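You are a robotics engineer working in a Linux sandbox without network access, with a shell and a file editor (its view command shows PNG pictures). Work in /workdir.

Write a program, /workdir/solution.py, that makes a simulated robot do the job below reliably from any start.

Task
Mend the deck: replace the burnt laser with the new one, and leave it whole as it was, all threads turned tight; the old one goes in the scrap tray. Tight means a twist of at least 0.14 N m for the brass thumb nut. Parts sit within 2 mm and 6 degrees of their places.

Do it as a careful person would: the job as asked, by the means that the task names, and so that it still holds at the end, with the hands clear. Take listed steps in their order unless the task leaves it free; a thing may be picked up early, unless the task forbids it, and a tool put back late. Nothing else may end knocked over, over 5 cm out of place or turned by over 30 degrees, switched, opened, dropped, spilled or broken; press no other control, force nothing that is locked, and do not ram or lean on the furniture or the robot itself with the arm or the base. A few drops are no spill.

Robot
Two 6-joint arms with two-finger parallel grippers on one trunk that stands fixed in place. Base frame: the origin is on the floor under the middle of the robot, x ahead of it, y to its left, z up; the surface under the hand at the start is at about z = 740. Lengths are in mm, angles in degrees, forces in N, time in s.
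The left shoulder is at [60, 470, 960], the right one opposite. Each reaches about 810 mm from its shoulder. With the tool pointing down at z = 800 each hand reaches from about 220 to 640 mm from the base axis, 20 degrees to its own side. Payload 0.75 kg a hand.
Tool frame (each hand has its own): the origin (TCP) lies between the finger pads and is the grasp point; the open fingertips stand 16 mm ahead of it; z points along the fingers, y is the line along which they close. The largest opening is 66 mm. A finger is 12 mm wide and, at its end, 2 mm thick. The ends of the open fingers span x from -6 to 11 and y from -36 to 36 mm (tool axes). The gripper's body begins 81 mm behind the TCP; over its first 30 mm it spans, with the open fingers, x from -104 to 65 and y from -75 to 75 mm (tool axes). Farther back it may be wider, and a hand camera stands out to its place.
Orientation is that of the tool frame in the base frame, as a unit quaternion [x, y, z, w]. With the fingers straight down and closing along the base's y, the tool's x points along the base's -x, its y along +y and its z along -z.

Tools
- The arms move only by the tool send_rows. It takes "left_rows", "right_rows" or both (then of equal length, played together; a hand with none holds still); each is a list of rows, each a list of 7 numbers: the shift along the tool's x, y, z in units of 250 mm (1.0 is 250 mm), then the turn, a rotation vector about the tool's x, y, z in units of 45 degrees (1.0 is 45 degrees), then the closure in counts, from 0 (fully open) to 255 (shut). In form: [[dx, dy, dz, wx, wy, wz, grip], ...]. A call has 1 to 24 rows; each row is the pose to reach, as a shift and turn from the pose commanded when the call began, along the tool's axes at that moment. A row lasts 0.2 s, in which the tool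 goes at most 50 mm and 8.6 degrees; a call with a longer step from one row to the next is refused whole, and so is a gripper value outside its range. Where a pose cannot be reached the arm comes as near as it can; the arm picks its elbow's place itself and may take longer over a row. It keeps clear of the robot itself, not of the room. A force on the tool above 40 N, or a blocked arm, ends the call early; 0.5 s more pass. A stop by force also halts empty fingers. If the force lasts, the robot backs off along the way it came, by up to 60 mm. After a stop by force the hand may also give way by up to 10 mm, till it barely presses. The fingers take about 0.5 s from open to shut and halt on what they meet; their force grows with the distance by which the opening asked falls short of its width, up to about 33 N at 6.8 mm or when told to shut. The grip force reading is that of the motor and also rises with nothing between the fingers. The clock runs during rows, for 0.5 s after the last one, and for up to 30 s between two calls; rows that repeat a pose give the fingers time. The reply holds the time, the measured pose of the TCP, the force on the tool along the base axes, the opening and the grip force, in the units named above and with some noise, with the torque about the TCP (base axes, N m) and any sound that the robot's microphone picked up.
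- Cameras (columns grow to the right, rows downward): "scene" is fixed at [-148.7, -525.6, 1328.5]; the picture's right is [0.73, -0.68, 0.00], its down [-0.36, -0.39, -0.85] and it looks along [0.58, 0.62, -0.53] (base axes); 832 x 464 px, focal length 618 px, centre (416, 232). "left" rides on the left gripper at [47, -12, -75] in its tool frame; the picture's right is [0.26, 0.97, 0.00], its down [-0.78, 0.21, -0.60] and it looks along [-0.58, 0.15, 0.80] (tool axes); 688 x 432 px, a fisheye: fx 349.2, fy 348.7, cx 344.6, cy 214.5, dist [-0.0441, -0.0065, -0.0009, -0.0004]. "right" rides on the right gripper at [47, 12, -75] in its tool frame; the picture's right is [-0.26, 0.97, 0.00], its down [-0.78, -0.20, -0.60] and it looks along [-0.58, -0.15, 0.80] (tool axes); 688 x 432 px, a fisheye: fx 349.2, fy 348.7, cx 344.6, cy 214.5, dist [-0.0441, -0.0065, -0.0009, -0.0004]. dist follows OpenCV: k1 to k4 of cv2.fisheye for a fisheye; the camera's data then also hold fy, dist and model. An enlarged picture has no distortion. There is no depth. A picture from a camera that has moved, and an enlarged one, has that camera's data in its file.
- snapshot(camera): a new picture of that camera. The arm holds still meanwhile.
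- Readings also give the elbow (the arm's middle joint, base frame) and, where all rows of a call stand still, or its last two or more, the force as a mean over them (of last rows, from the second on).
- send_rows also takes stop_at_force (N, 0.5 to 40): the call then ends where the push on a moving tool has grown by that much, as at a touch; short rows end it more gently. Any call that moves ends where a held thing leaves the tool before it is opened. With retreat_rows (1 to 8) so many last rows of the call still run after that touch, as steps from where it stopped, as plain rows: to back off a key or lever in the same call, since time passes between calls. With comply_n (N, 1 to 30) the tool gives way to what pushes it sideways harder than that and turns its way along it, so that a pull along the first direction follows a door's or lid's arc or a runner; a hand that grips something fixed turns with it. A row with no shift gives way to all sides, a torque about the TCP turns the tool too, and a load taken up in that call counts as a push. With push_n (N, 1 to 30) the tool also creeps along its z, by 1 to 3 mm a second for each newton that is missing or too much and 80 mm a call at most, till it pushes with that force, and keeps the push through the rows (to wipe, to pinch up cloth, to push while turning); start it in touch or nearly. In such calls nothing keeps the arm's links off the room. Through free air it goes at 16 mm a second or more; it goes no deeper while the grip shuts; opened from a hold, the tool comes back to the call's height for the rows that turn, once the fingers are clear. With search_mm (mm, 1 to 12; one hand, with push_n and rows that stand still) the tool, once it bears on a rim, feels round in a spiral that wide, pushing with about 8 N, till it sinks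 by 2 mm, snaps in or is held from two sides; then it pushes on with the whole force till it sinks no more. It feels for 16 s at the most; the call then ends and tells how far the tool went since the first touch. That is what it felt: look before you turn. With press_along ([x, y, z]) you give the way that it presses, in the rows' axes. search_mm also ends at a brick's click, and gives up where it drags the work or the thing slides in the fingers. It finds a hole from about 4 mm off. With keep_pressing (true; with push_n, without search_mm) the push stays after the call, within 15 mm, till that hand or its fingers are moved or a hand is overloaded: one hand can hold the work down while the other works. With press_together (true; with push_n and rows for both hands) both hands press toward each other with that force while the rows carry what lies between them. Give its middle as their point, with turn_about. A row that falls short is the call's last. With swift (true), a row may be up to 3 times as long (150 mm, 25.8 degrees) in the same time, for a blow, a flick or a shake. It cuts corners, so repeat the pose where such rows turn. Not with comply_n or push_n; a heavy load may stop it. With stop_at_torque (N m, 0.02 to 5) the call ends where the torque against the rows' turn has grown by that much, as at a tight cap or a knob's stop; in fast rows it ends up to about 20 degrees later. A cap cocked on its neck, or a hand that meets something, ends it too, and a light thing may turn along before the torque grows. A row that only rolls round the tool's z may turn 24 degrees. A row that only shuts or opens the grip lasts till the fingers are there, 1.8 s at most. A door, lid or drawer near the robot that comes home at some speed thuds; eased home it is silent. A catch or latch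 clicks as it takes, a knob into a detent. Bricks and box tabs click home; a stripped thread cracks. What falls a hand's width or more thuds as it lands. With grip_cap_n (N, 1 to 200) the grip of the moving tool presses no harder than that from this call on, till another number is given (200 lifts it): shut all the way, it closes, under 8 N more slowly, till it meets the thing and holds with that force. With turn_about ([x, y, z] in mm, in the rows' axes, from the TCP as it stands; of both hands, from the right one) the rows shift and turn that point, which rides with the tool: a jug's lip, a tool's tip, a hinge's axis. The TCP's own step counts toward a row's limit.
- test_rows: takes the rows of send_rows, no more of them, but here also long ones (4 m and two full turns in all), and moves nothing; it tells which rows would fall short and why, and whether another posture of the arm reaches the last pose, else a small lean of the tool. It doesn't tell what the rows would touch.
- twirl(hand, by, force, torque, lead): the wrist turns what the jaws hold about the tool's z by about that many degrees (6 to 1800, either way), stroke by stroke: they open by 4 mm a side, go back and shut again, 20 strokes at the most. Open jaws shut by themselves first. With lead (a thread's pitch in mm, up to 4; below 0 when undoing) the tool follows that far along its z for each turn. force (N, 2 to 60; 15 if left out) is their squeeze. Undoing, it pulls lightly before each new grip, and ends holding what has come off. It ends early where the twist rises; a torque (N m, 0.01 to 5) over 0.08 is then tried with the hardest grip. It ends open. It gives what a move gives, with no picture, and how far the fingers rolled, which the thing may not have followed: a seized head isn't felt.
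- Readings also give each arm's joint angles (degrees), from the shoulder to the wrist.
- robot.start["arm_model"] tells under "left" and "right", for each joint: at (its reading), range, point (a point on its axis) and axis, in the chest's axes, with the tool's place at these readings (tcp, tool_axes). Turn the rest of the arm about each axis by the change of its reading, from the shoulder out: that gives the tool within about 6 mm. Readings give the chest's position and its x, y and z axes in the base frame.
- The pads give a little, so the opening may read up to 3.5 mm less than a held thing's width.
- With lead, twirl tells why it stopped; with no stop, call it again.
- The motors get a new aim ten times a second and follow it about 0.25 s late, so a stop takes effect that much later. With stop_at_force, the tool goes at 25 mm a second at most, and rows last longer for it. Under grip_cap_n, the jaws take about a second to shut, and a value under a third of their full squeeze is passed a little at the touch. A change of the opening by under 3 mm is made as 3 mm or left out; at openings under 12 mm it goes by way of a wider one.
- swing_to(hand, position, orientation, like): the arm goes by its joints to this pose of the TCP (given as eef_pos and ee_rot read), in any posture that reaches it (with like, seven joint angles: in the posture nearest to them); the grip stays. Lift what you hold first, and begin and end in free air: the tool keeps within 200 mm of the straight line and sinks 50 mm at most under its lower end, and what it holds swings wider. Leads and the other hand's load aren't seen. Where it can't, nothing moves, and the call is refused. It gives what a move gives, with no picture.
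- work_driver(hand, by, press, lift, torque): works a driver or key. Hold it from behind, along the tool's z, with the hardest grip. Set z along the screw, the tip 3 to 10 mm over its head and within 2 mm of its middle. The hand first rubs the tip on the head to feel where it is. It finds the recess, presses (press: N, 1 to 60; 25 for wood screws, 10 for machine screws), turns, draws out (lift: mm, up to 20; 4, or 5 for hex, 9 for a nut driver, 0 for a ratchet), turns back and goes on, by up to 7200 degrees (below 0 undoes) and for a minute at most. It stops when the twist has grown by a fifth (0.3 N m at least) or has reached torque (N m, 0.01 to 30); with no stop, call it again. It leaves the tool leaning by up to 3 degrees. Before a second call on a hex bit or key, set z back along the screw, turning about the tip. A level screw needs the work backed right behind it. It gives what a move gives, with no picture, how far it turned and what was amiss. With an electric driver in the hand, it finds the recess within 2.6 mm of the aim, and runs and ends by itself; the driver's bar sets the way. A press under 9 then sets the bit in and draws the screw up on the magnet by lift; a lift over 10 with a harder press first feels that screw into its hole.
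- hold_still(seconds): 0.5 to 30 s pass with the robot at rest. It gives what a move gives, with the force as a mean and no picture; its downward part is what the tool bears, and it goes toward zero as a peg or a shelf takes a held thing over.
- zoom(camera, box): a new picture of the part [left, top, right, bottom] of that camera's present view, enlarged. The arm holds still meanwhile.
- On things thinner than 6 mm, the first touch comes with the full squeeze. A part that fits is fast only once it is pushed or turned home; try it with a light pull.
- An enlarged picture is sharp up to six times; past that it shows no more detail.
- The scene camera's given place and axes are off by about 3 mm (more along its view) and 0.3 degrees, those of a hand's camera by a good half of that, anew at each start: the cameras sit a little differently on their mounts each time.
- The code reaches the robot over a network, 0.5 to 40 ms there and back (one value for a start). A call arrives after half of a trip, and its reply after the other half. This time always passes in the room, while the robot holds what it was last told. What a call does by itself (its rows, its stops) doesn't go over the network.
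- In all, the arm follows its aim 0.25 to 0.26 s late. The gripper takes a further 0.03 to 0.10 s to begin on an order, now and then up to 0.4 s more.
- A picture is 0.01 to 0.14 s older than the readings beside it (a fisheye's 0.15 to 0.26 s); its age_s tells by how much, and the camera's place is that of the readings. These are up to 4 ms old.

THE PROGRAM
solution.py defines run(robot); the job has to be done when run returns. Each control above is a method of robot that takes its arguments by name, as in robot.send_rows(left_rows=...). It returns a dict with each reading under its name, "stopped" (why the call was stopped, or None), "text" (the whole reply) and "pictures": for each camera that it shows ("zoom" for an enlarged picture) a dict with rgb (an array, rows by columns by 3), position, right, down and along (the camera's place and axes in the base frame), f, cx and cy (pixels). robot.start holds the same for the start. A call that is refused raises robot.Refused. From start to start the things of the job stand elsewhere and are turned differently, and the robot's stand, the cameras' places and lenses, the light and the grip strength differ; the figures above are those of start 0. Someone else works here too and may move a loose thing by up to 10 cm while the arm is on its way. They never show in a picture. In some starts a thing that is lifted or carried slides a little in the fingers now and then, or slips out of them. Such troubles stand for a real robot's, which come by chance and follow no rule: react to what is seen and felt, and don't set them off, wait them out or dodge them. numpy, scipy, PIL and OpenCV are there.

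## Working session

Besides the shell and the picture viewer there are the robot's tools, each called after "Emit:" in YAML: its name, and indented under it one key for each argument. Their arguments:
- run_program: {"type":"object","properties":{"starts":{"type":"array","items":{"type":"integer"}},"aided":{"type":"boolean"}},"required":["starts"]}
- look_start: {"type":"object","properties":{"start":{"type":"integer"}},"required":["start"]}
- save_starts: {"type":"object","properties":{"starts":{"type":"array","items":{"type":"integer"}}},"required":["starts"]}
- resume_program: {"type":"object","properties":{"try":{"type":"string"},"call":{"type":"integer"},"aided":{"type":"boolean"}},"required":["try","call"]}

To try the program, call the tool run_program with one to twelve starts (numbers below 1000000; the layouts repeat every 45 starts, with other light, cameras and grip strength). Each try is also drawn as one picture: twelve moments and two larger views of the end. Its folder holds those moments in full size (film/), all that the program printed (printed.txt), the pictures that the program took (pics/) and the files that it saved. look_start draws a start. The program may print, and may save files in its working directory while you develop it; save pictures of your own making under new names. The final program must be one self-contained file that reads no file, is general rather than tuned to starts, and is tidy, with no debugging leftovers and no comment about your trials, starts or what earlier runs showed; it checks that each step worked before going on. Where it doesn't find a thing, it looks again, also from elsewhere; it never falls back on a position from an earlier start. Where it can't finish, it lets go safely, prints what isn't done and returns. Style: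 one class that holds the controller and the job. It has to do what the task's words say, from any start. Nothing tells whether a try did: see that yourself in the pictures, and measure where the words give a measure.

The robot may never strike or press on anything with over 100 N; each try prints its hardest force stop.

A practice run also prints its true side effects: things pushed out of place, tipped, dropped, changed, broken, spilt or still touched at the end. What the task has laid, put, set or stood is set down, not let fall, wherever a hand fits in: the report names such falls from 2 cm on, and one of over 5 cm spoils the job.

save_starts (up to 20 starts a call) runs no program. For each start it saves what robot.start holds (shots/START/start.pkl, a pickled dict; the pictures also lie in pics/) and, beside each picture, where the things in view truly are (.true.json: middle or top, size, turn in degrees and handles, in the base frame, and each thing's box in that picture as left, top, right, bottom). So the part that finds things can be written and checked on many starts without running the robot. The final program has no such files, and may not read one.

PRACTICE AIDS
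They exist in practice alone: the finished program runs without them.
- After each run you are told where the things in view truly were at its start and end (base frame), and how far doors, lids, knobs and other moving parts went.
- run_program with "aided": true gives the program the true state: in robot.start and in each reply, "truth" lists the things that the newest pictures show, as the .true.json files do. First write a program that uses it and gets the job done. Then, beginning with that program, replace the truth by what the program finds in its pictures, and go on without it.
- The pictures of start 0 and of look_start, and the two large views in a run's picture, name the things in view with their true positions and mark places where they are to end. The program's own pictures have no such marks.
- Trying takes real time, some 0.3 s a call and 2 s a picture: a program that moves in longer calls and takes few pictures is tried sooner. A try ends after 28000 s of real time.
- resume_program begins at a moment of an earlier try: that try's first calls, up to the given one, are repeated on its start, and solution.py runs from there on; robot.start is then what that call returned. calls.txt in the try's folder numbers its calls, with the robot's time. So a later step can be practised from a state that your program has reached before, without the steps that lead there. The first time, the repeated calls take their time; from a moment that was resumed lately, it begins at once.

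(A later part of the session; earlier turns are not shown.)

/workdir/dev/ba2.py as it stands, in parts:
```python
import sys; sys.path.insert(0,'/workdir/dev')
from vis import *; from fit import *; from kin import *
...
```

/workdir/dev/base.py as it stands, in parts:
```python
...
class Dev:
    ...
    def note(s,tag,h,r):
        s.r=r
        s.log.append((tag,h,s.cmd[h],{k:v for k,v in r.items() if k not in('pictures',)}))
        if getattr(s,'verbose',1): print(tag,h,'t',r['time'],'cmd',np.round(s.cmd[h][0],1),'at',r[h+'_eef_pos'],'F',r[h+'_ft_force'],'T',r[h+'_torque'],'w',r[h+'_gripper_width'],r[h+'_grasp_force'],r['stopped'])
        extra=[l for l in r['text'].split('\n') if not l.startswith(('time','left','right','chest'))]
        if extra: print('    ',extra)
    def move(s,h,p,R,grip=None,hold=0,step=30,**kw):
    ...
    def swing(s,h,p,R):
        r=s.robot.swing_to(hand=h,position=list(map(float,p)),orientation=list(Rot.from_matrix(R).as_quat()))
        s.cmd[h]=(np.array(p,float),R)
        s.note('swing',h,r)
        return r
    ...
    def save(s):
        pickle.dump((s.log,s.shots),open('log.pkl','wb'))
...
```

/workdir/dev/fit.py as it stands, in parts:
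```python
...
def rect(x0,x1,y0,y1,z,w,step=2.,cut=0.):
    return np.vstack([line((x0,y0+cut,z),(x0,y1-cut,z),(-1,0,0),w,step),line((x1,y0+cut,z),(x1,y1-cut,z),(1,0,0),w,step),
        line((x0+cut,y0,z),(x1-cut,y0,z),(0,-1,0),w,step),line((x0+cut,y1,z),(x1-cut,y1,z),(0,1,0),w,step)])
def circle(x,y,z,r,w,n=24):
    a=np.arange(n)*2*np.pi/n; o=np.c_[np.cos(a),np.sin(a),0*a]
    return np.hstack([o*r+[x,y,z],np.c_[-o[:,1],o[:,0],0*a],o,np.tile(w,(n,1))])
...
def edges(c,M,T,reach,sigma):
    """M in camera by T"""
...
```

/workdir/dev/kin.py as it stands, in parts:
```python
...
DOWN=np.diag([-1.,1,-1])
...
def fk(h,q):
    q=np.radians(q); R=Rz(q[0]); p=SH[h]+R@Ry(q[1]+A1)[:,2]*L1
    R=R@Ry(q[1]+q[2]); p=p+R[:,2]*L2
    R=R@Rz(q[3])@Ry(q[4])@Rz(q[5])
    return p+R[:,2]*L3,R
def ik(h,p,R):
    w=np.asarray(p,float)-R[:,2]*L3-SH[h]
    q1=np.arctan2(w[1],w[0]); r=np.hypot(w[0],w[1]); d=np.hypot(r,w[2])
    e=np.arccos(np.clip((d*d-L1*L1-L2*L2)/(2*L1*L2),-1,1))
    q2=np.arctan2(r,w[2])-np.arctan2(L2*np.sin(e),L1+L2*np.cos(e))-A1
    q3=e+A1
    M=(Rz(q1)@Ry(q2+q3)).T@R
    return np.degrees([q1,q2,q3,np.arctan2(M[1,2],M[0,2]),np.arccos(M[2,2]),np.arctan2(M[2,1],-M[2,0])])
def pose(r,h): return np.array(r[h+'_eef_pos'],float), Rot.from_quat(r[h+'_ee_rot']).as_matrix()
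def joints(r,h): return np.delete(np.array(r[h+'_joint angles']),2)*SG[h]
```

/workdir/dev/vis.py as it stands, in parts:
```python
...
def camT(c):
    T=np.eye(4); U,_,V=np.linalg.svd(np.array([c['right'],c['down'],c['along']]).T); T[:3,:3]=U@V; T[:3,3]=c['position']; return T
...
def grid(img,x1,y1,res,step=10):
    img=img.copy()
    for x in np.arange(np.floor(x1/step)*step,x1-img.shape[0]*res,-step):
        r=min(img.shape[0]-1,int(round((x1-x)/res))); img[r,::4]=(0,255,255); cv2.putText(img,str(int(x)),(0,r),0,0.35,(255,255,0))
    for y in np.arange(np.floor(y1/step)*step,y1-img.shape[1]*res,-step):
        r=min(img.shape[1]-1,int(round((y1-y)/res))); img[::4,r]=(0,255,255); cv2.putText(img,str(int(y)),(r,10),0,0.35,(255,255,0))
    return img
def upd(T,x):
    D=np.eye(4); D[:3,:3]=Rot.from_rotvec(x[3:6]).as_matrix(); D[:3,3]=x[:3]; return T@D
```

Emit:
run_program:
  starts: [0,2,5,10,12,25]
  aided: true

```text
start 0: the program ran to its end; ended at 59 s after 48 calls; force stops 0; side effects: none; picture: runs/008_start0/film.png
truly, at the start (base frame, mm): new laser middle [345.0, -270.0, 756.0], turned -145.0 degrees; clamp bridge middle [365.0, -40.0, 798.0], turned -90.0 degrees; laser clip middle [365.0, -76.0, 782.0], turned -90.0 degrees; brass thumb nut middle [365.0, 30.0, 808.0], turned -90.0 degrees; brass thumb nut middle [365.0, -110.0, 808.0], turned -90.0 degrees; burnt laser middle [365.0, -66.0, 776.0], turned -90.0 degrees; scrap tray top [380.0, 175.0, 752.0], turned -90.0 degrees; drive deck chassis middle [365.0, -40.0, 779.0], turned -90.0 degrees; scrap tray middle [380.0, 175.0, 759.0], turned -90.0 degrees; blue job tray middle [325.0, -40.0, 767.0], turned -90.0 degrees; leaflet middle [583.0, -13.0, 873.0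], turned -89.0 degrees
truly, at the end (base frame, mm): new laser middle [345.0, -270.0, 756.0], turned -145.0 degrees; clamp bridge middle [365.0, -40.0, 798.0], turned -90.0 degrees; laser clip middle [365.0, -76.0, 782.0], turned -90.0 degrees; brass thumb nut middle [365.0, 30.0, 808.0], turned -90.0 degrees; brass thumb nut middle [365.0, -110.0, 808.0], turned -90.0 degrees; burnt laser middle [365.0, -66.0, 776.0], turned -90.0 degrees; scrap tray top [380.0, 175.0, 752.0], turned -90.0 degrees; scrap tray middle [380.0, 175.0, 759.0], turned -90.0 degrees; drive deck chassis middle [365.0, -40.0, 779.0], turned -90.0 degrees; blue job tray middle [325.0, -40.0, 767.0], turned -90.0 degrees
right 0 66.0 0.1
right 100 40.0 0.0
right 170 22.0 0.0
right 255 0.0 25.7
left 0 66.0 0.1
left 100 40.0 0.1
left 170 22.0 0.0
left 255 0.0 25.1

start 2: the program ran to its end; ended at 57 s after 48 calls; force stops 0; side effects: none; picture: runs/008_start2/film.png
truly, at the start (base frame, mm): new laser middle [379.0, -258.0, 756.0], turned -55.0 degrees; clamp bridge middle [365.0, -40.0, 798.0], turned -90.0 degrees; laser clip middle [365.0, -76.0, 782.0], turned -90.0 degrees; brass thumb nut middle [365.0, 30.0, 808.0], turned -90.0 degrees; brass thumb nut middle [365.0, -110.0, 808.0], turned -90.0 degrees; burnt laser middle [365.0, -66.0, 776.0], turned -90.0 degrees; scrap tray top [380.0, 175.0, 752.0], turned -90.0 degrees; drive deck chassis middle [365.0, -40.0, 779.0], turned -90.0 degrees; blue job tray middle [325.0, -40.0, 767.0], turned -90.0 degrees; leaflet middle [580.0, -40.0, 873.0], turned -90.0 degrees; scrap tray middle [380.0, 175.0, 759.0], turned -90.0 degrees
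truly, at the end (base frame, mm): new laser middle [379.0, -258.0, 756.0], turned -55.0 degrees; clamp bridge middle [365.0, -40.0, 798.0], turned -90.0 degrees; laser clip middle [365.0, -76.0, 782.0], turned -90.0 degrees; brass thumb nut middle [365.0, 30.0, 808.0], turned -90.0 degrees; brass thumb nut middle [365.0, -110.0, 808.0], turned -90.0 degrees; burnt laser middle [365.0, -66.0, 776.0], turned -90.0 degrees; scrap tray top [380.0, 175.0, 752.0], turned -90.0 degrees; scrap tray middle [380.0, 175.0, 759.0], turned -90.0 degrees; drive deck chassis middle [365.0, -40.0, 779.0], turned -90.0 degrees; blue job tray middle [325.0, -40.0, 767.0], turned -90.0 degrees; leaflet middle [580.0, -40.0, 873.0], turned -90.0 degrees
right 0 66.0 0.0
right 100 40.0 0.1
right 170 22.0 0.0
right 255 0.0 25.6
left 0 66.0 0.2
left 100 40.0 0.1
left 170 22.0 0.1
left 255 0.0 25.9

start 5: the program ran to its end; ended at 57 s after 48 calls; force stops 0; side effects: none; picture: runs/008_start5/film.png
truly, at the start (base frame, mm): new laser middle [472.0, -114.0, 756.0], turned 85.0 degrees; clamp bridge middle [415.0, 10.0, 798.0], turned -90.0 degrees; laser clip middle [415.0, -26.0, 782.0], turned -90.0 degrees; brass thumb nut middle [415.0, 80.0, 808.0], turned -90.0 degrees; brass thumb nut middle [415.0, -60.0, 808.0], turned -90.0 degrees; burnt laser middle [415.0, -16.0, 776.0], turned -90.0 degrees; scrap tray top [430.0, 225.0, 752.0], turned -90.0 degrees; drive deck chassis middle [415.0, 10.0, 779.0], turned -90.0 degrees; blue job tray middle [375.0, 10.0, 767.0], turned -90.0 degrees; scrap tray middle [430.0, 225.0, 759.0], turned -90.0 degrees; leaflet middle [633.0, 32.0, 873.0], turned -90.0 degrees
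truly, at the end (base frame, mm): new laser middle [472.0, -114.0, 756.0], turned 85.0 degrees; clamp bridge middle [415.0, 10.0, 798.0], turned -90.0 degrees; laser clip middle [415.0, -26.0, 782.0], turned -90.0 degrees; brass thumb nut middle [415.0, 80.0, 808.0], turned -90.0 degrees; brass thumb nut middle [415.0, -60.0, 808.0], turned -90.0 degrees; burnt laser middle [415.0, -16.0, 776.0], turned -90.0 degrees; scrap tray top [430.0, 225.0, 752.0], turned -90.0 degrees; scrap tray middle [430.0, 225.0, 759.0], turned -90.0 degrees; blue job tray middle [375.0, 10.0, 767.0], turned -90.0 degrees; drive deck chassis middle [415.0, 10.0, 779.0], turned -90.0 degrees
right 0 66.0 0.0
right 100 40.0 0.1
right 170 22.0 0.1
right 255 0.0 26.0
left 0 66.0 0.1
left 100 40.0 0.2
left 170 22.0 0.1
left 255 0.0 25.1

start 10: the program ran to its end; ended at 59 s after 48 calls; force stops 0; side effects: none; picture: runs/008_start10/film.png
truly, at the start (base frame, mm): new laser middle [377.0, -204.0, 756.0], turned 44.0 degrees; clamp bridge middle [415.0, 10.0, 798.0], turned -90.0 degrees; laser clip middle [415.0, -26.0, 782.0], turned -90.0 degrees; brass thumb nut middle [415.0, 80.0, 808.0], turned -90.0 degrees; brass thumb nut middle [415.0, -60.0, 808.0], turned -90.0 degrees; burnt laser middle [415.0, -16.0, 776.0], turned -90.0 degrees; scrap tray top [430.0, 225.0, 752.0], turned -90.0 degrees; scrap tray middle [430.0, 225.0, 759.0], turned -90.0 degrees; drive deck chassis middle [415.0, 10.0, 779.0], turned -90.0 degrees; blue job tray middle [375.0, 10.0, 767.0], turned -90.0 degrees; leaflet middle [630.0, 10.0, 873.0], turned -90.0 degrees
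truly, at the end (base frame, mm): new laser middle [377.0, -204.0, 756.0], turned 44.0 degrees; clamp bridge middle [415.0, 10.0, 798.0], turned -90.0 degrees; laser clip middle [415.0, -26.0, 782.0], turned -90.0 degrees; brass thumb nut middle [415.0, 80.0, 808.0], turned -90.0 degrees; brass thumb nut middle [415.0, -60.0, 808.0], turned -90.0 degrees; burnt laser middle [415.0, -16.0, 776.0], turned -90.0 degrees; scrap tray top [430.0, 225.0, 752.0], turned -90.0 degrees; scrap tray middle [430.0, 225.0, 759.0], turned -90.0 degrees; blue job tray middle [375.0, 10.0, 767.0], turned -90.0 degrees; drive deck chassis middle [415.0, 10.0, 779.0], turned -90.0 degrees
right 0 66.1 0.1
right 100 39.9 0.1
right 170 22.0 0.1
right 255 0.0 25.8
left 0 66.1 0.1
left 100 39.9 0.0
left 170 22.0 0.0
left 255 0.0 26.3

start 12: the program ran to its end; ended at 57 s after 48 calls; force stops 0; side effects: none; picture: runs/008_start12/film.png
truly, at the start (base frame, mm): new laser middle [427.0, -299.0, 756.0], turned -164.0 degrees; clamp bridge middle [415.0, -40.0, 798.0], turned -90.0 degrees; laser clip middle [415.0, -76.0, 782.0], turned -90.0 degrees; brass thumb nut middle [415.0, 30.0, 808.0], turned -90.0 degrees; brass thumb nut middle [415.0, -110.0, 808.0], turned -90.0 degrees; burnt laser middle [415.0, -66.0, 776.0], turned -90.0 degrees; scrap tray top [402.0, 116.0, 752.0], turned -17.0 degrees; scrap tray middle [402.0, 116.0, 759.0], turned -17.0 degrees; drive deck chassis middle [415.0, -40.0, 779.0], turned -90.0 degrees; blue job tray middle [375.0, -40.0, 767.0], turned -90.0 degrees; leaflet middle [630.0, -40.0, 873.0], turned -90.0 degrees
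truly, at the end (base frame, mm): new laser middle [427.0, -299.0, 756.0], turned -164.0 degrees; clamp bridge middle [415.0, -40.0, 798.0], turned -90.0 degrees; laser clip middle [415.0, -76.0, 782.0], turned -90.0 degrees; brass thumb nut middle [415.0, 30.0, 808.0], turned -90.0 degrees; brass thumb nut middle [415.0, -110.0, 808.0], turned -90.0 degrees; burnt laser middle [415.0, -66.0, 776.0], turned -90.0 degrees; scrap tray top [402.0, 116.0, 752.0], turned -17.0 degrees; scrap tray middle [402.0, 116.0, 759.0], turned -17.0 degrees; blue job tray middle [375.0, -40.0, 767.0], turned -90.0 degrees; drive deck chassis middle [415.0, -40.0, 779.0], turned -90.0 degrees
right 0 65.9 0.0
right 100 39.9 0.2
right 170 22.1 0.1
right 255 0.0 25.9
left 0 65.9 0.0
left 100 39.9 0.1
left 170 22.1 0.1
left 255 0.0 25.6

start 25: the program ran to its end; ended at 57 s after 48 calls; force stops 0; side effects: none; picture: runs/008_start25/film.png
truly, at the start (base frame, mm): new laser middle [385.0, -220.0, 756.0], turned -180.0 degrees; clamp bridge middle [365.0, 10.0, 798.0], turned -90.0 degrees; laser clip middle [365.0, -26.0, 782.0], turned -90.0 degrees; brass thumb nut middle [365.0, 80.0, 808.0], turned -90.0 degrees; brass thumb nut middle [365.0, -60.0, 808.0], turned -90.0 degrees; burnt laser middle [365.0, -16.0, 776.0], turned -90.0 degrees; scrap tray top [330.0, 171.0, 752.0], turned -157.0 degrees; scrap tray middle [330.0, 171.0, 759.0], turned -157.0 degrees; drive deck chassis middle [365.0, 10.0, 779.0], turned -90.0 degrees; blue job tray middle [325.0, 10.0, 767.0], turned -90.0 degrees; leaflet middle [580.0, 10.0, 873.0], turned -90.0 degrees
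truly, at the end (base frame, mm): new laser middle [385.0, -220.0, 756.0], turned -180.0 degrees; clamp bridge middle [365.0, 10.0, 798.0], turned -90.0 degrees; laser clip middle [365.0, -26.0, 782.0], turned -90.0 degrees; brass thumb nut middle [365.0, 80.0, 808.0], turned -90.0 degrees; brass thumb nut middle [365.0, -60.0, 808.0], turned -90.0 degrees; burnt laser middle [365.0, -16.0, 776.0], turned -90.0 degrees; scrap tray top [330.0, 171.0, 752.0], turned -157.0 degrees; scrap tray middle [330.0, 171.0, 759.0], turned -157.0 degrees; drive deck chassis middle [365.0, 10.0, 779.0], turned -90.0 degrees; blue job tray middle [325.0, 10.0, 767.0], turned -90.0 degrees; leaflet middle [580.0, 10.0, 873.0], turned -90.0 degrees
right 0 66.0 0.2
right 100 40.0 0.0
right 170 22.1 0.1
right 255 0.0 25.9
left 0 66.0 0.0
left 100 40.0 0.0
left 170 22.1 0.1
left 255 0.0 25.4
```

```bash
cd /workdir; python3 - <<'E'
import pickle,numpy as np
from PIL import Image
log,sh=pickle.load(open('runs/008_start0/log.pkl','rb'))
f=[c for c in sh if c['tag']=='finger']
g=lambda c:(255*(c['rgb']/255.)**.6).astype(np.uint8)
Image.fromarray(np.vstack([np.hstack([g(f[i]) for i in (0,2,3)]),np.hstack([g(f[i]) for i in (4,6,7)])])).save('pics/m.png')
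for c in f: print(c['f'],c['cx'],c['cy'])
E
```

```text
753.8 342.7 432.8
753.8 342.7 432.8
1631.3 341.6 516.6
1631.3 341.6 516.6
753.8 342.7 432.8
753.8 342.7 432.8
1631.3 341.6 516.6
1631.3 341.6 516.6
```

View /workdir/pics/m.png

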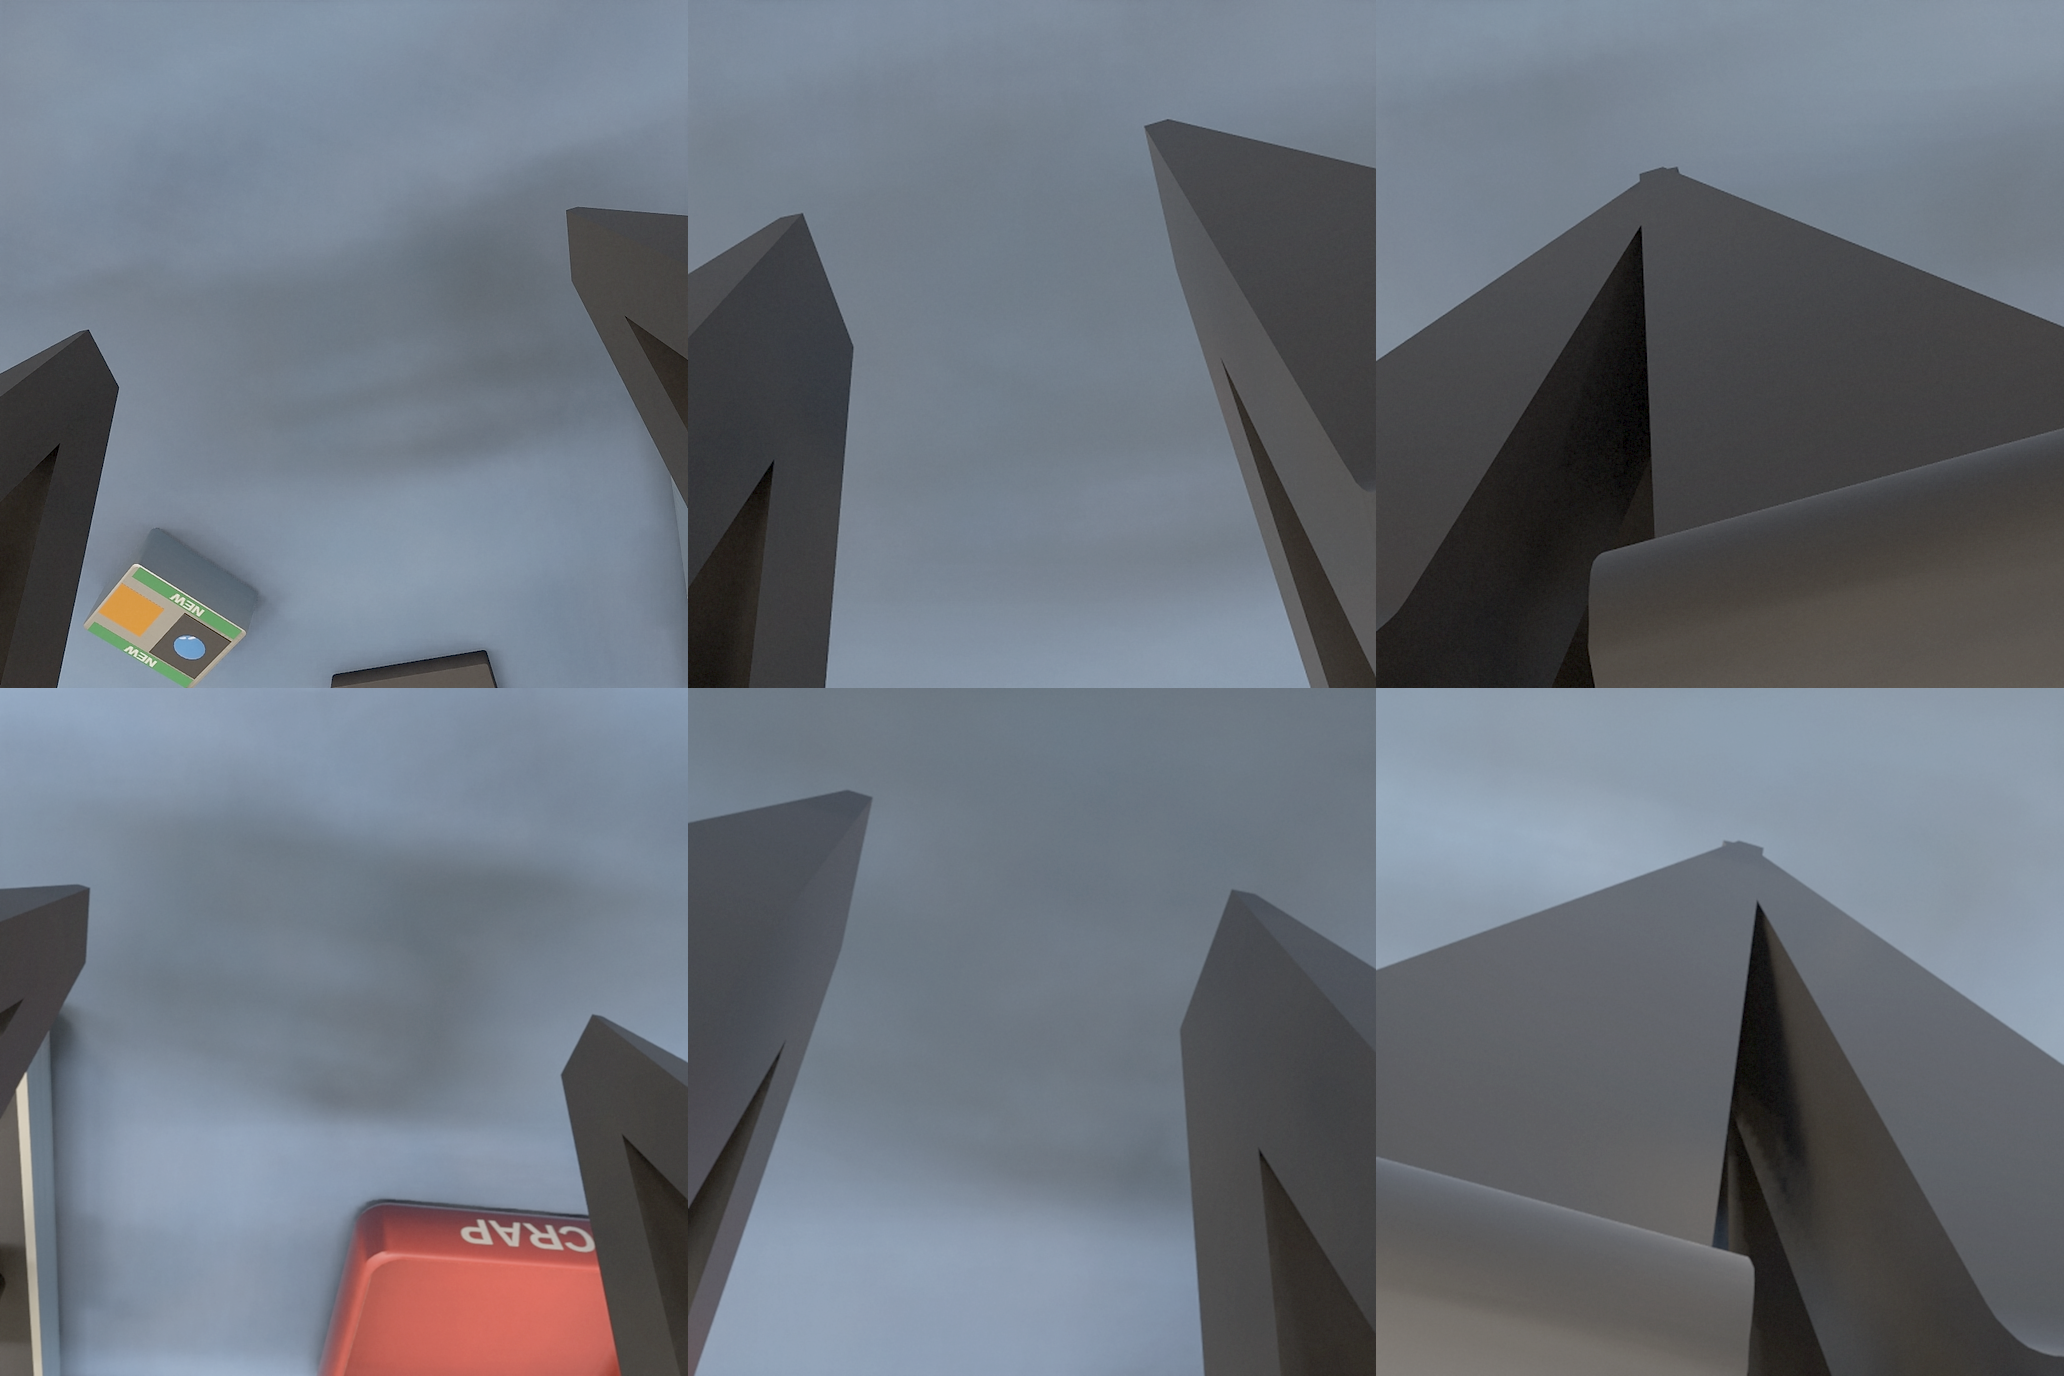

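```bash
cd /workdir; cat > dev/ba3.py <<'E'
import sys; sys.path.insert(0,'/workdir/dev')
from vis import *; from fit import *; from kin import *
from scipy.optimize import least_squares
np.set_printoptions(precision=2,suppress=True,linewidth=200)
DARK=(0,-.3,-.7)
def fmodel(m,w):
    xa,xb,z,e,t,db,dc,dy,dby=m; out=[]
    for s in (-1,1):
        y=s*(w/2+e); A=np.array([xa,y,z]);B=np.array([xb,y,z]);C=np.array([xa,y+s*t,z])
        out+=[line_n(A,B,(0,-s,0),14),line_n(B+np.array([db,s*dby,-1])*1,B+np.array([db,s*dby,-1])*16,(0,-s,0),20),line_n(C+np.array([dc,s*dy,-1])*1,C+np.array([dc,s*dy,-1])*12,(1,0,1),20)]
    return np.vstack(out)
def line_n(a,b,out,n):
    P=a+(b-a)*((np.arange(n)+1)/(n+1))[:,None]
    return np.hstack([P,np.tile(np.r_[(b-a)/np.linalg.norm(b-a),out,DARK],(n,1))])
def TT(c):
    p,R=pose(c['reading'],c['hand']); T=np.eye(4);T[:3,:3]=R;T[:3,3]=p; return T
data={}
for st in (0,2,5,10,12,25):
    log,sh=pickle.load(open(f'runs/008_start{st}/log.pkl','rb'))
    for h in ('right','left'):
        cs=[c for c in sh if c['hand']==h]
        Ks=[np.linalg.inv(TT(c))@camT(c) for c in cs]
        K=np.eye(4);K[:3,3]=np.mean([k[:3,3] for k in Ks],0);K[:3,:3]=Rot.from_matrix([k[:3,:3] for k in Ks]).mean().as_matrix()
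        data[st,h]=(K,[c for c in cs if c['tag']=='finger'][:3],[c for c in cs if c['tag']=='roll'])
        print(st,h,K[:3,3],K[:3,2]*100,cs[5]['f'],cs[5]['cx'])
K,f,_=data[0,'right']
def tri(o):
    A=[];b=[]
    for c,uv,y in o:
        d=K[:3,:3]@np.r_[(np.array(uv)-[c['cx'],c['cy']])/c['f'],1]; d/=np.linalg.norm(d); Pm=np.eye(3)-np.outer(d,d); A.append(Pm); b.append(Pm@(K[:3,3]-[0,y,0]))
    return np.linalg.lstsq(np.vstack(A),np.concatenate(b),rcond=None)[0]
print(tri([(f[0],(88,330),-33),(f[2],(115,213),-11)]),tri([(f[0],(566,210),33),(f[2],(456,126),11)]))
print(tri([(f[0],(118,387),-33),(f[2],(165,347),-11)]),tri([(f[0],(571,281),33),(f[2],(488,267),11)]))
print(tri([(f[0],(80,332),-33),(f[2],(93,218),-11)]),tri([(f[0],(578,207),33),(f[2],(480,119),11)]))
if __name__=='__main__' and len(sys.argv)>1:
  m=np.array(eval(sys.argv[1]),float); keys=list(data); off=np.zeros((len(keys),3))
  def Tof(k,o):
    K=data[keys[k]][0].copy(); K[:3,3]+=o; return np.linalg.inv(K)
  for it,s in enumerate((30,25,20,14,10,7,5,3,2,1.5,1.5)):
    meas=[]
    for k,key in enumerate(keys):
        for c in data[key][1]:
            w=c['reading'][key[1]+'_gripper_width']
            Q,uv,n,o,q,ok=edges(c,fmodel(m,w),Tof(k,off[k]),int(2.5*s+1),s); meas.append((k,c,w,uv+n*o[:,None],n,np.sqrt(q)))
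    def res(x):
        r=[x[9:]*.1]
        for k,c,w,uv,n,q in meas:
            T=Tof(k,x[9+3*k:12+3*k]); r.append(((pix(c,fmodel(x[:9],w)[:,:3]@T[:3,:3].T+T[:3,3])-uv)*n).sum(1)*q)
        return np.concatenate(r)
    S=least_squares(res,np.r_[m,off.ravel()],loss='cauchy',f_scale=.4*s,max_nfev=6); m=S.x[:9]; off=S.x[9:].reshape(-1,3)
    print(s,m,np.median(np.abs(S.fun)),np.mean([q.mean() for *_,q in meas]))
  Mdeck=np.vstack([rect(-73,73,-86,86,770,RED,3),rect(-71,71,-84,84,770,neg(LIGHT),3)]+[circle(56*a,72*b,769.2,4,RED) for a in(-1,1) for b in (-1,1)]+[rect(-10,10,-43.5,-4.5,801,WARM)]+[circle(0,y,815,3,neg(WARM)) for y in(-70,70)]+[circle(0,32,806.5,7,neg(LIGHT))])
  rng=np.random.default_rng(0); errs={}
  for k,key in enumerate(keys):
    K=np.linalg.inv(Tof(k,off[k])); last=np.eye(4); E_=[]
    for c in data[key][2]:
        TD=np.eye(4); TD[:2,3]=[t for t in c['reading']['truth'] if t['name'].startswith('drive')][0]['centre'][:2] if any(t['name'].startswith('drive') for t in c['reading']['truth']) else TDl; TDl=TD[:2,3]
        Tt=TT(c); best=None
        for j in range(150):
            E=upd(np.eye(4),np.r_[rng.normal(0,3,3),rng.normal(0,.03,3)])
            T,sc,info=fit(c,Mdeck,np.linalg.inv(Tt@E@K)@TD,sig=(20,14,10,7,5,3.5,2.5,1.5,1,1))
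            if best is None or sc>best[1]: best=T,sc
            if sc>.47: break
        Ttrue=TD@np.linalg.inv(best[0])@np.linalg.inv(K); E_.append((Ttrue[:3,3]-Tt[:3,3],Tt[:3,:3],Rot.from_matrix(Ttrue[:3,:3]@Tt[:3,:3].T).as_rotvec(degrees=True),best[1]))
    A=np.vstack([np.c_[np.eye(2),R[:2,:2]] for e,R,_,_ in E_]); b=np.concatenate([e[:2] for e,*_ in E_]); x=np.linalg.lstsq(A,b,rcond=None)[0]
    print(key,'off',off[k],'roll resid',x[2:],'base',x[:2],'rms %.2f'%(A@x-b).std(),'z',np.array([e[0][2] for e in E_]),'rot sd',np.std([e[2] for e in E_],0),np.mean([e[2] for e in E_],0))
E
python3 dev/ba3.py
```

```text
0 right [ 46.83  12.27 -75.77] [-57.6  -15.39  80.28] 753.8 342.7
0 left [ 47.12 -12.56 -75.88] [-57.71  15.16  80.25] 753.8 342.7
2 right [ 47.38  12.   -75.73] [-57.68 -15.21  80.26] 753.8 342.7
2 left [ 47.28 -12.56 -76.09] [-57.69  15.23  80.25] 753.8 342.7
5 right [ 46.71  12.6  -75.87] [-57.64 -15.22  80.29] 753.8 342.7
5 left [ 46.97 -12.74 -75.98] [-57.65  15.33  80.26] 753.8 342.7
10 right [ 46.69  12.54 -75.88] [-57.68 -15.2   80.26] 753.8 342.7
10 left [ 46.99 -12.56 -76.07] [-57.68  15.3   80.25] 753.8 342.7
12 right [ 47.11  13.01 -75.79] [-57.69 -15.29  80.24] 753.8 342.7
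12 left [ 46.97 -12.43 -76.05] [-57.68  15.23  80.26] 753.8 342.7
25 right [ 47.47  12.23 -75.79] [-57.69 -15.29  80.24] 753.8 342.7
25 left [ 47.45 -12.29 -75.78] [-57.7   15.28  80.23] 753.8 342.7
[ 6.8  -1.99 16.54] [ 6.64 -2.37 17.35]
[-3.08 -2.07 16.64] [-3.52 -2.47 17.82]
[ 6.4  -3.69 17.48] [ 6.67 -0.88 17.37]
```

```bash
cd /workdir; time python3 dev/ba3.py "[5,-5,16,0,1.6,-0.4,0.4,0.45,0]" | tail -23
```

```text
30 [ 5.44 -4.91 16.14  0.25  1.64 -0.04  0.45  0.43  0.09] 5.724247027832222 0.7712845232818369
25 [ 7.84 -2.47 14.41 -0.14 18.62 -0.32  0.25 -0.93  0.13] 1.2432797004150842 0.8059010200864153
20 [ 7.79 -2.44 14.4  -0.14 18.64 -0.33 -0.04 -0.83  0.11] 0.5238840435188324 0.6255321865016485
14 [-9.54 -1.88 14.72 -0.14 16.82 -0.35  1.73 -0.89  0.1 ] 0.1822926854994652 0.5926204738172802
10 [-8.01 -2.56 12.06  0.15 14.18 -0.34  2.08 -0.87  0.09] 0.20113951834190966 0.4915056284103339
7 [-4.99 -3.22 10.25  0.34 12.41 -0.34  2.18 -0.88  0.09] 0.13311445691896506 0.4791146544751517
5 [ 1.84 -3.48  9.22  0.39  9.9  -0.36  1.57 -0.66  0.1 ] 0.11953189246801446 0.51861320812441
3 [-0.01 -3.13 10.11  0.28 10.57 -0.37  1.7  -0.69  0.1 ] 0.02427480044795764 0.396061973337315
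2 [-1.33 -2.9  10.78  0.21 10.97 -0.37  1.69 -0.67  0.1 ] 0.025536343555027846 0.40602470976979627
1.5 [-3.27 -2.78 11.25  0.18 11.74 -0.36  1.85 -0.73  0.1 ] 0.03776928336957961 0.4317125099228829
1.5 [-2.99 -2.9  11.01  0.21 11.58 -0.36  1.86 -0.72  0.1 ] 0.06272853312838386 0.5056785340514162
(0, 'right') off [ 1.8   2.32 -2.79] roll resid [0.34 0.1 ] base [ 1.58 -8.49] rms 0.05 z [-1.15 -1.06 -0.96 -1.25 -1.39] rot sd [0.09 0.05 0.05] [-0.97  3.19 -2.78]
(0, 'left') off [-0.41  0.95  1.28] roll resid [ 0.29 -0.22] base [2.69 0.61] rms 0.14 z [-2.97 -2.77 -2.62 -2.64 -2.93] rot sd [0.11 0.08 0.04] [ 2.87 -2.44 -3.17]
(2, 'right') off [ 1.33 -0.04  0.  ] roll resid [0.5  0.07] base [-5.89  8.69] rms 0.29 z [1.81 1.92 2.   1.7  1.47] rot sd [0.14 0.22 0.05] [ 4.17 -0.33  1.43]
(2, 'left') off [ 0.67  0.76 -1.34] roll resid [0.33 0.02] base [ 1.42 10.51] rms 0.34 z [ 0.08  0.05  0.3   0.15 -0.11] rot sd [0.19 0.23 0.07] [ 0.78  4.36 -1.59]
(5, 'right') off [ 1.83 -1.08 -0.44] roll resid [0.31 0.02] base [ 0.7  -1.17] rms 0.20 z [-1.94 -1.92 -1.75 -1.81 -1.99] rot sd [0.14 0.14 0.04] [-1.06 -0.35 -0.56]
(5, 'left') off [ 0.26 -1.3  -0.13] roll resid [ 0.36 -0.17] base [4. 8.] rms 0.11 z [-2.49 -2.69 -2.29 -2.36 -2.4 ] rot sd [0.2  0.16 0.06] [ 2.7   1.59 -1.38]
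(10, 'right') off [-1.4  -1.91  0.45] roll resid [0.37 0.09] base [ 1.7  -0.79] rms 0.22 z [-3.16 -2.17 -2.9  -2.63 -3.  ] rot sd [0.12 0.06 0.07] [-2.43 -1.53  2.99]
(10, 'left') off [-1.72 -0.57  0.58] roll resid [ 0.26 -0.17] base [-1.77 -4.53] rms 0.23 z [0.97 0.85 1.23 0.83 0.77] rot sd [0.09 0.12 0.05] [-2.43  0.36  0.93]
(12, 'right') off [-2.28 -1.97  3.88] roll resid [0.23 0.05] base [-1.02 -0.02] rms 0.13 z [1.35 1.31 1.23 1.51 1.08] rot sd [0.1  0.02 0.04] [1.29 1.3  0.87]
(12, 'left') off [ 0.89 -0.39 -1.2 ] roll resid [ 0.17 -0.12] base [1.99 4.11] rms 0.09 z [-0.41 -0.37 -0.33 -0.29 -0.59] rot sd [0.22 0.1  0.03] [2.26 0.47 0.21]
(25, 'right') off [ 0.46  0.6  -0.7 ] roll resid [0.22 0.05] base [ 0.91 -0.24] rms 0.15 z [-0.04 -0.13  0.05  0.38  0.02] rot sd [0.1  0.2  0.06] [-0.58 -0.46  1.62]
(25, 'left') off [-1.81  1.    1.22] roll resid [0.24 0.  ] base [0.1  0.42] rms 0.07 z [-0.96 -1.17 -0.86 -0.81 -0.99] rot sd [0.09 0.23 0.05] [-0.06  0.2  -0.8 ]
real	0m24.683s
user	0m29.074s
sys	0m0.509s
```

```bash
cd /workdir; cat > dev/t.py <<'E'
exec(open('dev/ba3.py').read().split("print(tri(")[0].replace("print(st,h","(st,h"))
K=K.copy(); K[:3,3]+=[1.8,2.3,-2.8]; T=np.linalg.inv(K)
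def res(x):
    r=[]
    for c,uv,s,w in ((f[2],(0,274),-1,11),(f[2],(687,168),1,11),(f[0],(0,374),-1,33),(f[0],(687,215),1,33),(f[2],(93,218),-1,11),(f[2],(480,119),1,11),(f[0],(80,332),-1,33),(f[0],(578,207),1,33)):
        C=np.array([5.2,s*(w+x[0]),16.]); P=np.array([C,C+5*np.array([x[1],s*x[2],-1])]); a,b=pix(c,P@T[:3,:3].T+T[:3,3]); t=(b-a)/np.linalg.norm(b-a); r.append(t[0]*(uv[1]-a[1])-t[1]*(uv[0]-a[0]))
    return r
S=least_squares(res,[1.6,.36,.5]); print(S.x,S.fun)
for c,uv,uv2,y in ((0,(88,330),(115,213),-1),(0,(566,210),(456,126),1),(0,(118,387),(165,347),-1),(0,(571,281),(488,267),1),(0,(80,332),(93,218),-1),(0,(578,207),(480,119),1)): print(tri([(f[0],uv,33*y),(f[2],uv2,11*y)]))
E
python3 dev/t.py
```

```text
[7.42 0.2  0.43] [10.39  8.74  8.33 -5.58  7.94  9.24  6.24 -3.38]
[ 8.6   0.31 13.74]
[ 8.44 -0.07 14.55]
[-1.28  0.23 13.84]
[-1.72 -0.17 15.02]
[ 8.2  -1.39 14.68]
[ 8.47  1.42 14.57]
```

```bash
cd /workdir; sed -i 's/enumerate((30,25,20,14,10,7,5,3,2,1.5,1.5))/enumerate((30,25,20,14,10,7,5,3,2,1.5,1.5,1.5))/' dev/ba3.py; sed -i 's/C=np.array(\[5.2,s\*(w+x\[0\]),16.\])/C=np.array([8.4,s*(w+x[0]),14.55])/' dev/t.py; python3 dev/t.py | head -1;  python3 dev/ba3.py "[8.4,-1.6,14.5,0,1.5,-0.35,0.3,0.45,0.1]" | tail -16 | cut -c1-110
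```

```text
[1.32 0.18 0.49] [-0.55  0.13 -0.48 -1.15 -1.99 -1.81 -1.91 -0.17]
2 [ 8.2  -1.56 14.65 -0.14  2.4  -0.35  0.2   0.43  0.1 ] 0.2000205782183038 0.8363985649102375
1.5 [ 8.18 -1.57 14.66 -0.14  2.41 -0.35  0.2   0.43  0.1 ] 0.18926672533397174 0.8273662372105256
1.5 [ 8.18 -1.57 14.67 -0.14  2.41 -0.35  0.2   0.43  0.1 ] 0.1908940533284591 0.8270832974728044
1.5 [ 8.18 -1.57 14.67 -0.14  2.41 -0.35  0.2   0.43  0.1 ] 0.19032273530170413 0.8270742233859578
(0, 'right') off [ 1.83  2.3  -2.49] roll resid [0.31 0.12] base [ 1.59 -8.48] rms 0.05 z [-0.85 -0.76 -0.66 -
(0, 'left') off [-0.38  0.97  1.52] roll resid [ 0.26 -0.24] base [2.68 0.59] rms 0.14 z [-2.73 -2.54 -2.38 -2
(2, 'right') off [ 1.42 -0.07  0.18] roll resid [0.42 0.1 ] base [-5.89  8.67] rms 0.29 z [1.99 2.09 2.18 1.88
(2, 'left') off [ 0.71  0.77 -1.17] roll resid [0.3  0.01] base [ 1.43 10.51] rms 0.34 z [0.24 0.21 0.46 0.31 
(5, 'right') off [ 1.88 -1.09 -0.14] roll resid [0.27 0.03] base [ 0.7  -1.16] rms 0.20 z [-1.65 -1.62 -1.46 -
(5, 'left') off [ 0.34 -1.27 -0.02] roll resid [ 0.27 -0.2 ] base [4.   7.99] rms 0.11 z [-2.39 -2.59 -2.19 -2
(10, 'right') off [-1.35 -1.94  0.94] roll resid [0.33 0.13] base [ 1.69 -0.76] rms 0.22 z [-2.68 -1.69 -2.42 
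(10, 'left') off [-1.68 -0.54  0.95] roll resid [ 0.23 -0.2 ] base [-1.76 -4.52] rms 0.23 z [1.34 1.22 1.61 1.
(12, 'right') off [-2.37 -1.96  2.92] roll resid [0.33 0.05] base [-1.05 -0.  ] rms 0.13 z [0.4  0.35 0.27 0.5
(12, 'left') off [ 0.82 -0.41 -1.84] roll resid [ 0.23 -0.11] base [1.99 4.15] rms 0.09 z [-1.05 -1.   -0.97 -
(25, 'right') off [ 0.41  0.62 -1.63] roll resid [0.27 0.02] base [ 0.91 -0.26] rms 0.15 z [-0.97 -1.06 -0.88 
(25, 'left') off [-1.86  1.    0.81] roll resid [0.29 0.  ] base [0.1  0.42] rms 0.07 z [-1.37 -1.58 -1.27 -1.
```

```bash
cd /workdir; cat > dev/e5.py <<'E'
def run(robot):
    d=Dev(robot); d.verbose=0
    d.swing('left',[280,300,1050],DOWN)
    h='right'; base=[415,-60,870]
    d.swing(h,base,DOWN)
    for k in range(5): d.move(h,base,DOWN)
    for k in range(5): d.note('hold',h,robot.hold_still(seconds=.5))
    q0=ik(h,base,DOWN)
    for j,st in ((4,.12),(2,.1),(0,.06),(3,.1),(1,.2)):
        for a in list(range(1,11))+list(range(9,-9,-1)):
            q=q0.copy(); q[j]+=a*st
            d.move(h,*fk(h,q)); d.log[-1]=(j,)+d.log[-1][1:]
        q0=q
    d.save()
E
cat dev/kin.py dev/base.py dev/e5.py > solution.py
```

```text
(no output)
```

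Emit:
run_program:
  starts: [0]

```text
start 0: the program ran to its end; ended at 115 s after 152 calls; force stops 0; side effects: none; picture: runs/009_start0/film.png
truly, at the start (base frame, mm): new laser middle [345.0, -270.0, 756.0], turned -145.0 degrees; clamp bridge middle [365.0, -40.0, 798.0], turned -90.0 degrees; laser clip middle [365.0, -76.0, 782.0], turned -90.0 degrees; brass thumb nut middle [365.0, 30.0, 808.0], turned -90.0 degrees; brass thumb nut middle [365.0, -110.0, 808.0], turned -90.0 degrees; burnt laser middle [365.0, -66.0, 776.0], turned -90.0 degrees; scrap tray top [380.0, 175.0, 752.0], turned -90.0 degrees; drive deck chassis middle [365.0, -40.0, 779.0], turned -90.0 degrees; scrap tray middle [380.0, 175.0, 759.0], turned -90.0 degrees; blue job tray middle [325.0, -40.0, 767.0], turned -90.0 degrees; leaflet middle [583.0, -13.0, 873.0], turned -89.0 degrees
truly, at the end (base frame, mm): new laser middle [345.0, -270.0, 756.0], turned -145.0 degrees; clamp bridge middle [365.0, -40.0, 798.0], turned -90.0 degrees; laser clip middle [365.0, -76.0, 782.0], turned -90.0 degrees; brass thumb nut middle [365.0, 30.0, 808.0], turned -90.0 degrees; brass thumb nut middle [365.0, -110.0, 808.0], turned -90.0 degrees; burnt laser middle [365.0, -66.0, 776.0], turned -90.0 degrees; scrap tray top [380.0, 175.0, 752.0], turned -90.0 degrees; drive deck chassis middle [365.0, -40.0, 779.0], turned -90.0 degrees; blue job tray middle [325.0, -40.0, 767.0], turned -90.0 degrees; leaflet middle [583.0, -13.0, 873.0], turned -89.0 degrees; scrap tray middle [380.0, 175.0, 759.0], turned -90.0 degrees
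```

```bash
cd /workdir; cat > dev/a5.py <<'E'
import sys; sys.path.insert(0,'/workdir/dev')
from kin import *
import matplotlib; matplotlib.use('Agg'); import matplotlib.pyplot as plt
np.set_printoptions(precision=2,suppress=True,linewidth=200)
log,_=pickle.load(open(sys.argv[1]+'/log.pkl','rb')); log=log[1:]
h='right'
C=np.array([ik(h,*l[2]) for l in log]); Q=np.array([joints(l[3],h) for l in log]); Q2=np.array([ik(h,*pose(l[3],h)) for l in log])
P=np.array([l[3][h+'_eef_pos'] for l in log])
f,ax=plt.subplots(7,1,figsize=(13,11),sharex=True)
for j in range(5): ax[j].plot(C[:,j],'k-',lw=.5); ax[j].plot(Q[:,j],'r.-'); ax[j].plot(Q2[:,j],'b-',lw=.7); ax[j].grid()
ax[5].plot(P-P[0]); ax[5].set_ylim(-5,5); ax[5].grid(); ax[6].plot([l[3][h+'_ft_force'] for l in log])
plt.tight_layout(); plt.savefig('pics/m.png')
E
python3 dev/a5.py runs/009_start0
```

```text
Traceback (most recent call last):
  File "/workdir/dev/a5.py", line 3, in <module>
    import matplotlib; matplotlib.use('Agg'); import matplotlib.pyplot as plt
    ^^^^^^^^^^^^^^^^^
ModuleNotFoundError: No module named 'matplotlib'
```

```bash
cd /workdir; cat > dev/a5.py <<'E'
import sys; sys.path.insert(0,'/workdir/dev')
from kin import *
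np.set_printoptions(precision=2,suppress=True,linewidth=250)
log,_=pickle.load(open(sys.argv[1]+'/log.pkl','rb')); log=log[1:]
h='right'
C=np.array([ik(h,*l[2]) for l in log]); Q=np.array([joints(l[3],h) for l in log]); Q2=np.array([ik(h,*pose(l[3],h)) for l in log])
P=np.array([l[3][h+'_eef_pos'] for l in log]); F=np.array([l[3][h+'_ft_force'] for l in log])
for i in range(11): print(log[i][0],Q[i]-C[i],P[i],F[i])
for k,j in enumerate((4,2,0,3,1)):
    s=slice(10+28*k,39+28*k); c0=C[s][0,j]
    print('joint',j); print(' c',*['%4d'%round(100*v) for v in C[s,j]-c0]); print(' q',*['%4d'%round(100*v) for v in Q[s,j]-c0])
    u=np.array([np.cos(np.radians(49)),np.sin(np.radians(49)),0]); 
    if j in(0,3): u=np.array([-u[1],u[0],0])
    if j==1: u=np.array([0,0,1.])
    print(' p',*['%4.1f'%v for v in (P[s]-P[s][0])@u]); print(' F',*['%4.0f'%v for v in F[s]@u])
E
python3 dev/a5.py runs/009_start0
```

```text
swing [-0.11  0.25  0.98 -0.1   0.07 -0.21] [412.6 -65.2 862.8] [-14.  -15.6   0.7]
move [-0.11  0.45  0.68 -0.1   0.07 -0.11] [413.  -64.5 862.2] [-13.3 -16.6   0.1]
move [-0.11  0.45  0.68 -0.1   0.07 -0.11] [413.1 -64.3 862.3] [-13.4 -15.5  -0.3]
move [-0.11  0.45  0.58 -0.1   0.07 -0.11] [413.2 -64.2 862.4] [-12.7 -14.1  -0.1]
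move [-0.11  0.55  0.58 -0.1   0.07 -0.11] [413.3 -64.  862.4] [-11.5 -13.5   0.3]
move [-0.11  0.55  0.58 -0.1   0.07 -0.11] [413.3 -64.  862.6] [-10.6 -13.2   0.2]
hold [-0.11  0.55  0.48 -0.1   0.07 -0.11] [413.4 -63.8 862.6] [ -9.9 -12.    0.7]
hold [-0.11  0.55  0.48 -0.1   0.07 -0.11] [413.5 -63.6 862.6] [ -9.5 -10.8   1.3]
hold [-0.11  0.55  0.38 -0.1   0.07 -0.11] [413.5 -63.5 862.6] [ -7.7 -10.3   0.8]
hold [-0.11  0.55  0.38 -0.1   0.07 -0.11] [413.9 -63.2 862.8] [-8.3 -9.8  1.4]
hold [-0.11  0.65  0.38 -0.1   0.07 -0.11] [413.9 -63.1 862.8] [-7.2 -9.3  1.5]
joint 4
 c    0   12   24   36   48   60   72   84   96  108  120  108   96   84   72   60   48   36   24   12    0  -12  -24  -36  -48  -60  -72  -84  -96
 q    7    7    7   47   47   47   57   97   97  107  107   97  107  107  107   67   57   57   57   17   17   17   17  -13  -13  -13  -43  -43  -43
 p  0.0  0.1  0.1 -1.8 -1.7 -1.6 -1.7 -3.1 -3.1 -3.0 -3.1 -3.2 -3.1 -3.1 -3.1 -1.5 -1.5 -1.5 -1.5  0.1 -0.0 -0.0  0.2  1.3  1.2  1.3  2.4  2.3  2.5
 F  -12   -3   -2  -22  -15   -8    4  -21  -21   -9    6   -4   -9   -8  -21    8   -3   -2  -20    7   -8  -22  -20    6  -13  -12    5  -12  -12
joint 2
 c    0   10   20   30   40   50   60   70   80   90  100   90   80   70   60   50   40   30   20   10    0  -10  -20  -30  -40  -50  -60  -70  -80
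 q    8    8    8   28   48   58   68   68   88   88   88   88   88   78   68   68   68   68   68   18   18   18   18   18    8    8   -2  -62  -62
 p  0.0  0.0  0.4  0.3  0.1 -0.6 -0.8 -0.9 -2.6 -2.6 -2.7 -2.8 -2.7 -3.2 -2.3 -2.2 -2.1 -2.1 -2.0 -0.4 -0.3 -0.2  1.6  1.7  1.7  1.8  1.9  3.3  3.4
 F  -12   -8    5   10   10   11    6    8  -10   -9    7  -10   -9  -22  -10  -11    3  -14  -15  -20   -0  -20   13   -4  -19  -18  -19  -18  -18
joint 0
 c    0    6   12   18   24   30   36   42   48   54   60   54   48   42   36   30   24   18   12    6    0   -6  -12  -18  -24  -30  -36  -42  -48
 q   -1   -1   -1   -1   -1    9    9   19   19   29   49   49   49   49   49   39   39   29   29   19   19    9    9   -1  -11  -11  -11  -31  -31
 p  0.0  0.1  0.1  0.7  0.7  1.2  1.8  2.3  2.7  3.2  4.7  4.8  4.8  4.8  4.8  4.2  4.2  3.7  2.9  2.5  2.3  1.6  0.8  0.2 -0.3 -0.6 -0.7 -2.3 -2.6
 F   -1   -0   -0   -2   -1   -2   -1   -0   -0   -1   -1   -0   -1   -1   -0    0    0    1    1    0    1    1   -0    0   -0    0    0    1    1
joint 3
 c    0   10   20   30   40   50   60   70   80   90  100   90   80   70   60   50   40   30   20   10    0  -10  -20  -30  -40  -50  -60  -70  -80
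 q    0    0    0    0   40   40   40   40   80   80   80   80   80   80   80   80   40   30   30   30   30   30  -20  -20  -20  -20  -20  -60  -70
 p  0.0 -0.1 -0.1 -0.1  0.9  0.8  0.8  0.8  2.0  2.0  2.0  2.0  2.0  2.0  1.9  1.6  0.3  0.1  0.1  0.0  0.0 -0.1 -1.7 -1.7 -1.7 -1.8 -2.0 -3.6 -3.7
 F    1    1    0   -0    1    1   -1   -0    1   -1   -0    0    1    0    0    1    0    0    0    1    1    0    0    1   -0    0    0    1   -0
joint 1
 c    0   20   40   60   80  100  120  140  160  180  200  180  160  140  120  100   80   60   40   20    0  -20  -40  -60  -80 -100 -120 -140 -160
 q  115  115  115  115  125  135  145  165  185  215  235  235  235  235  235  235  235  235  235  235  235  235  225  225  225  215  205  195  185
 p  0.0 -0.1 -0.1 -0.2 -0.5 -2.0 -3.0 -5.0 -7.1 -9.3 -11.4 -11.5 -11.6 -11.6 -11.6 -11.5 -11.5 -11.3 -10.8 -10.6 -10.4 -9.9 -9.7 -9.4 -8.4 -7.9 -6.6 -5.4 -2.6
 F   -1    2   -1    2    0    2    3    3    4    2    2    3    1    2   -2    1   -2   -2   -1   -3   -3   -1   -4   -5   -4   -7   -6   -6   -6
```

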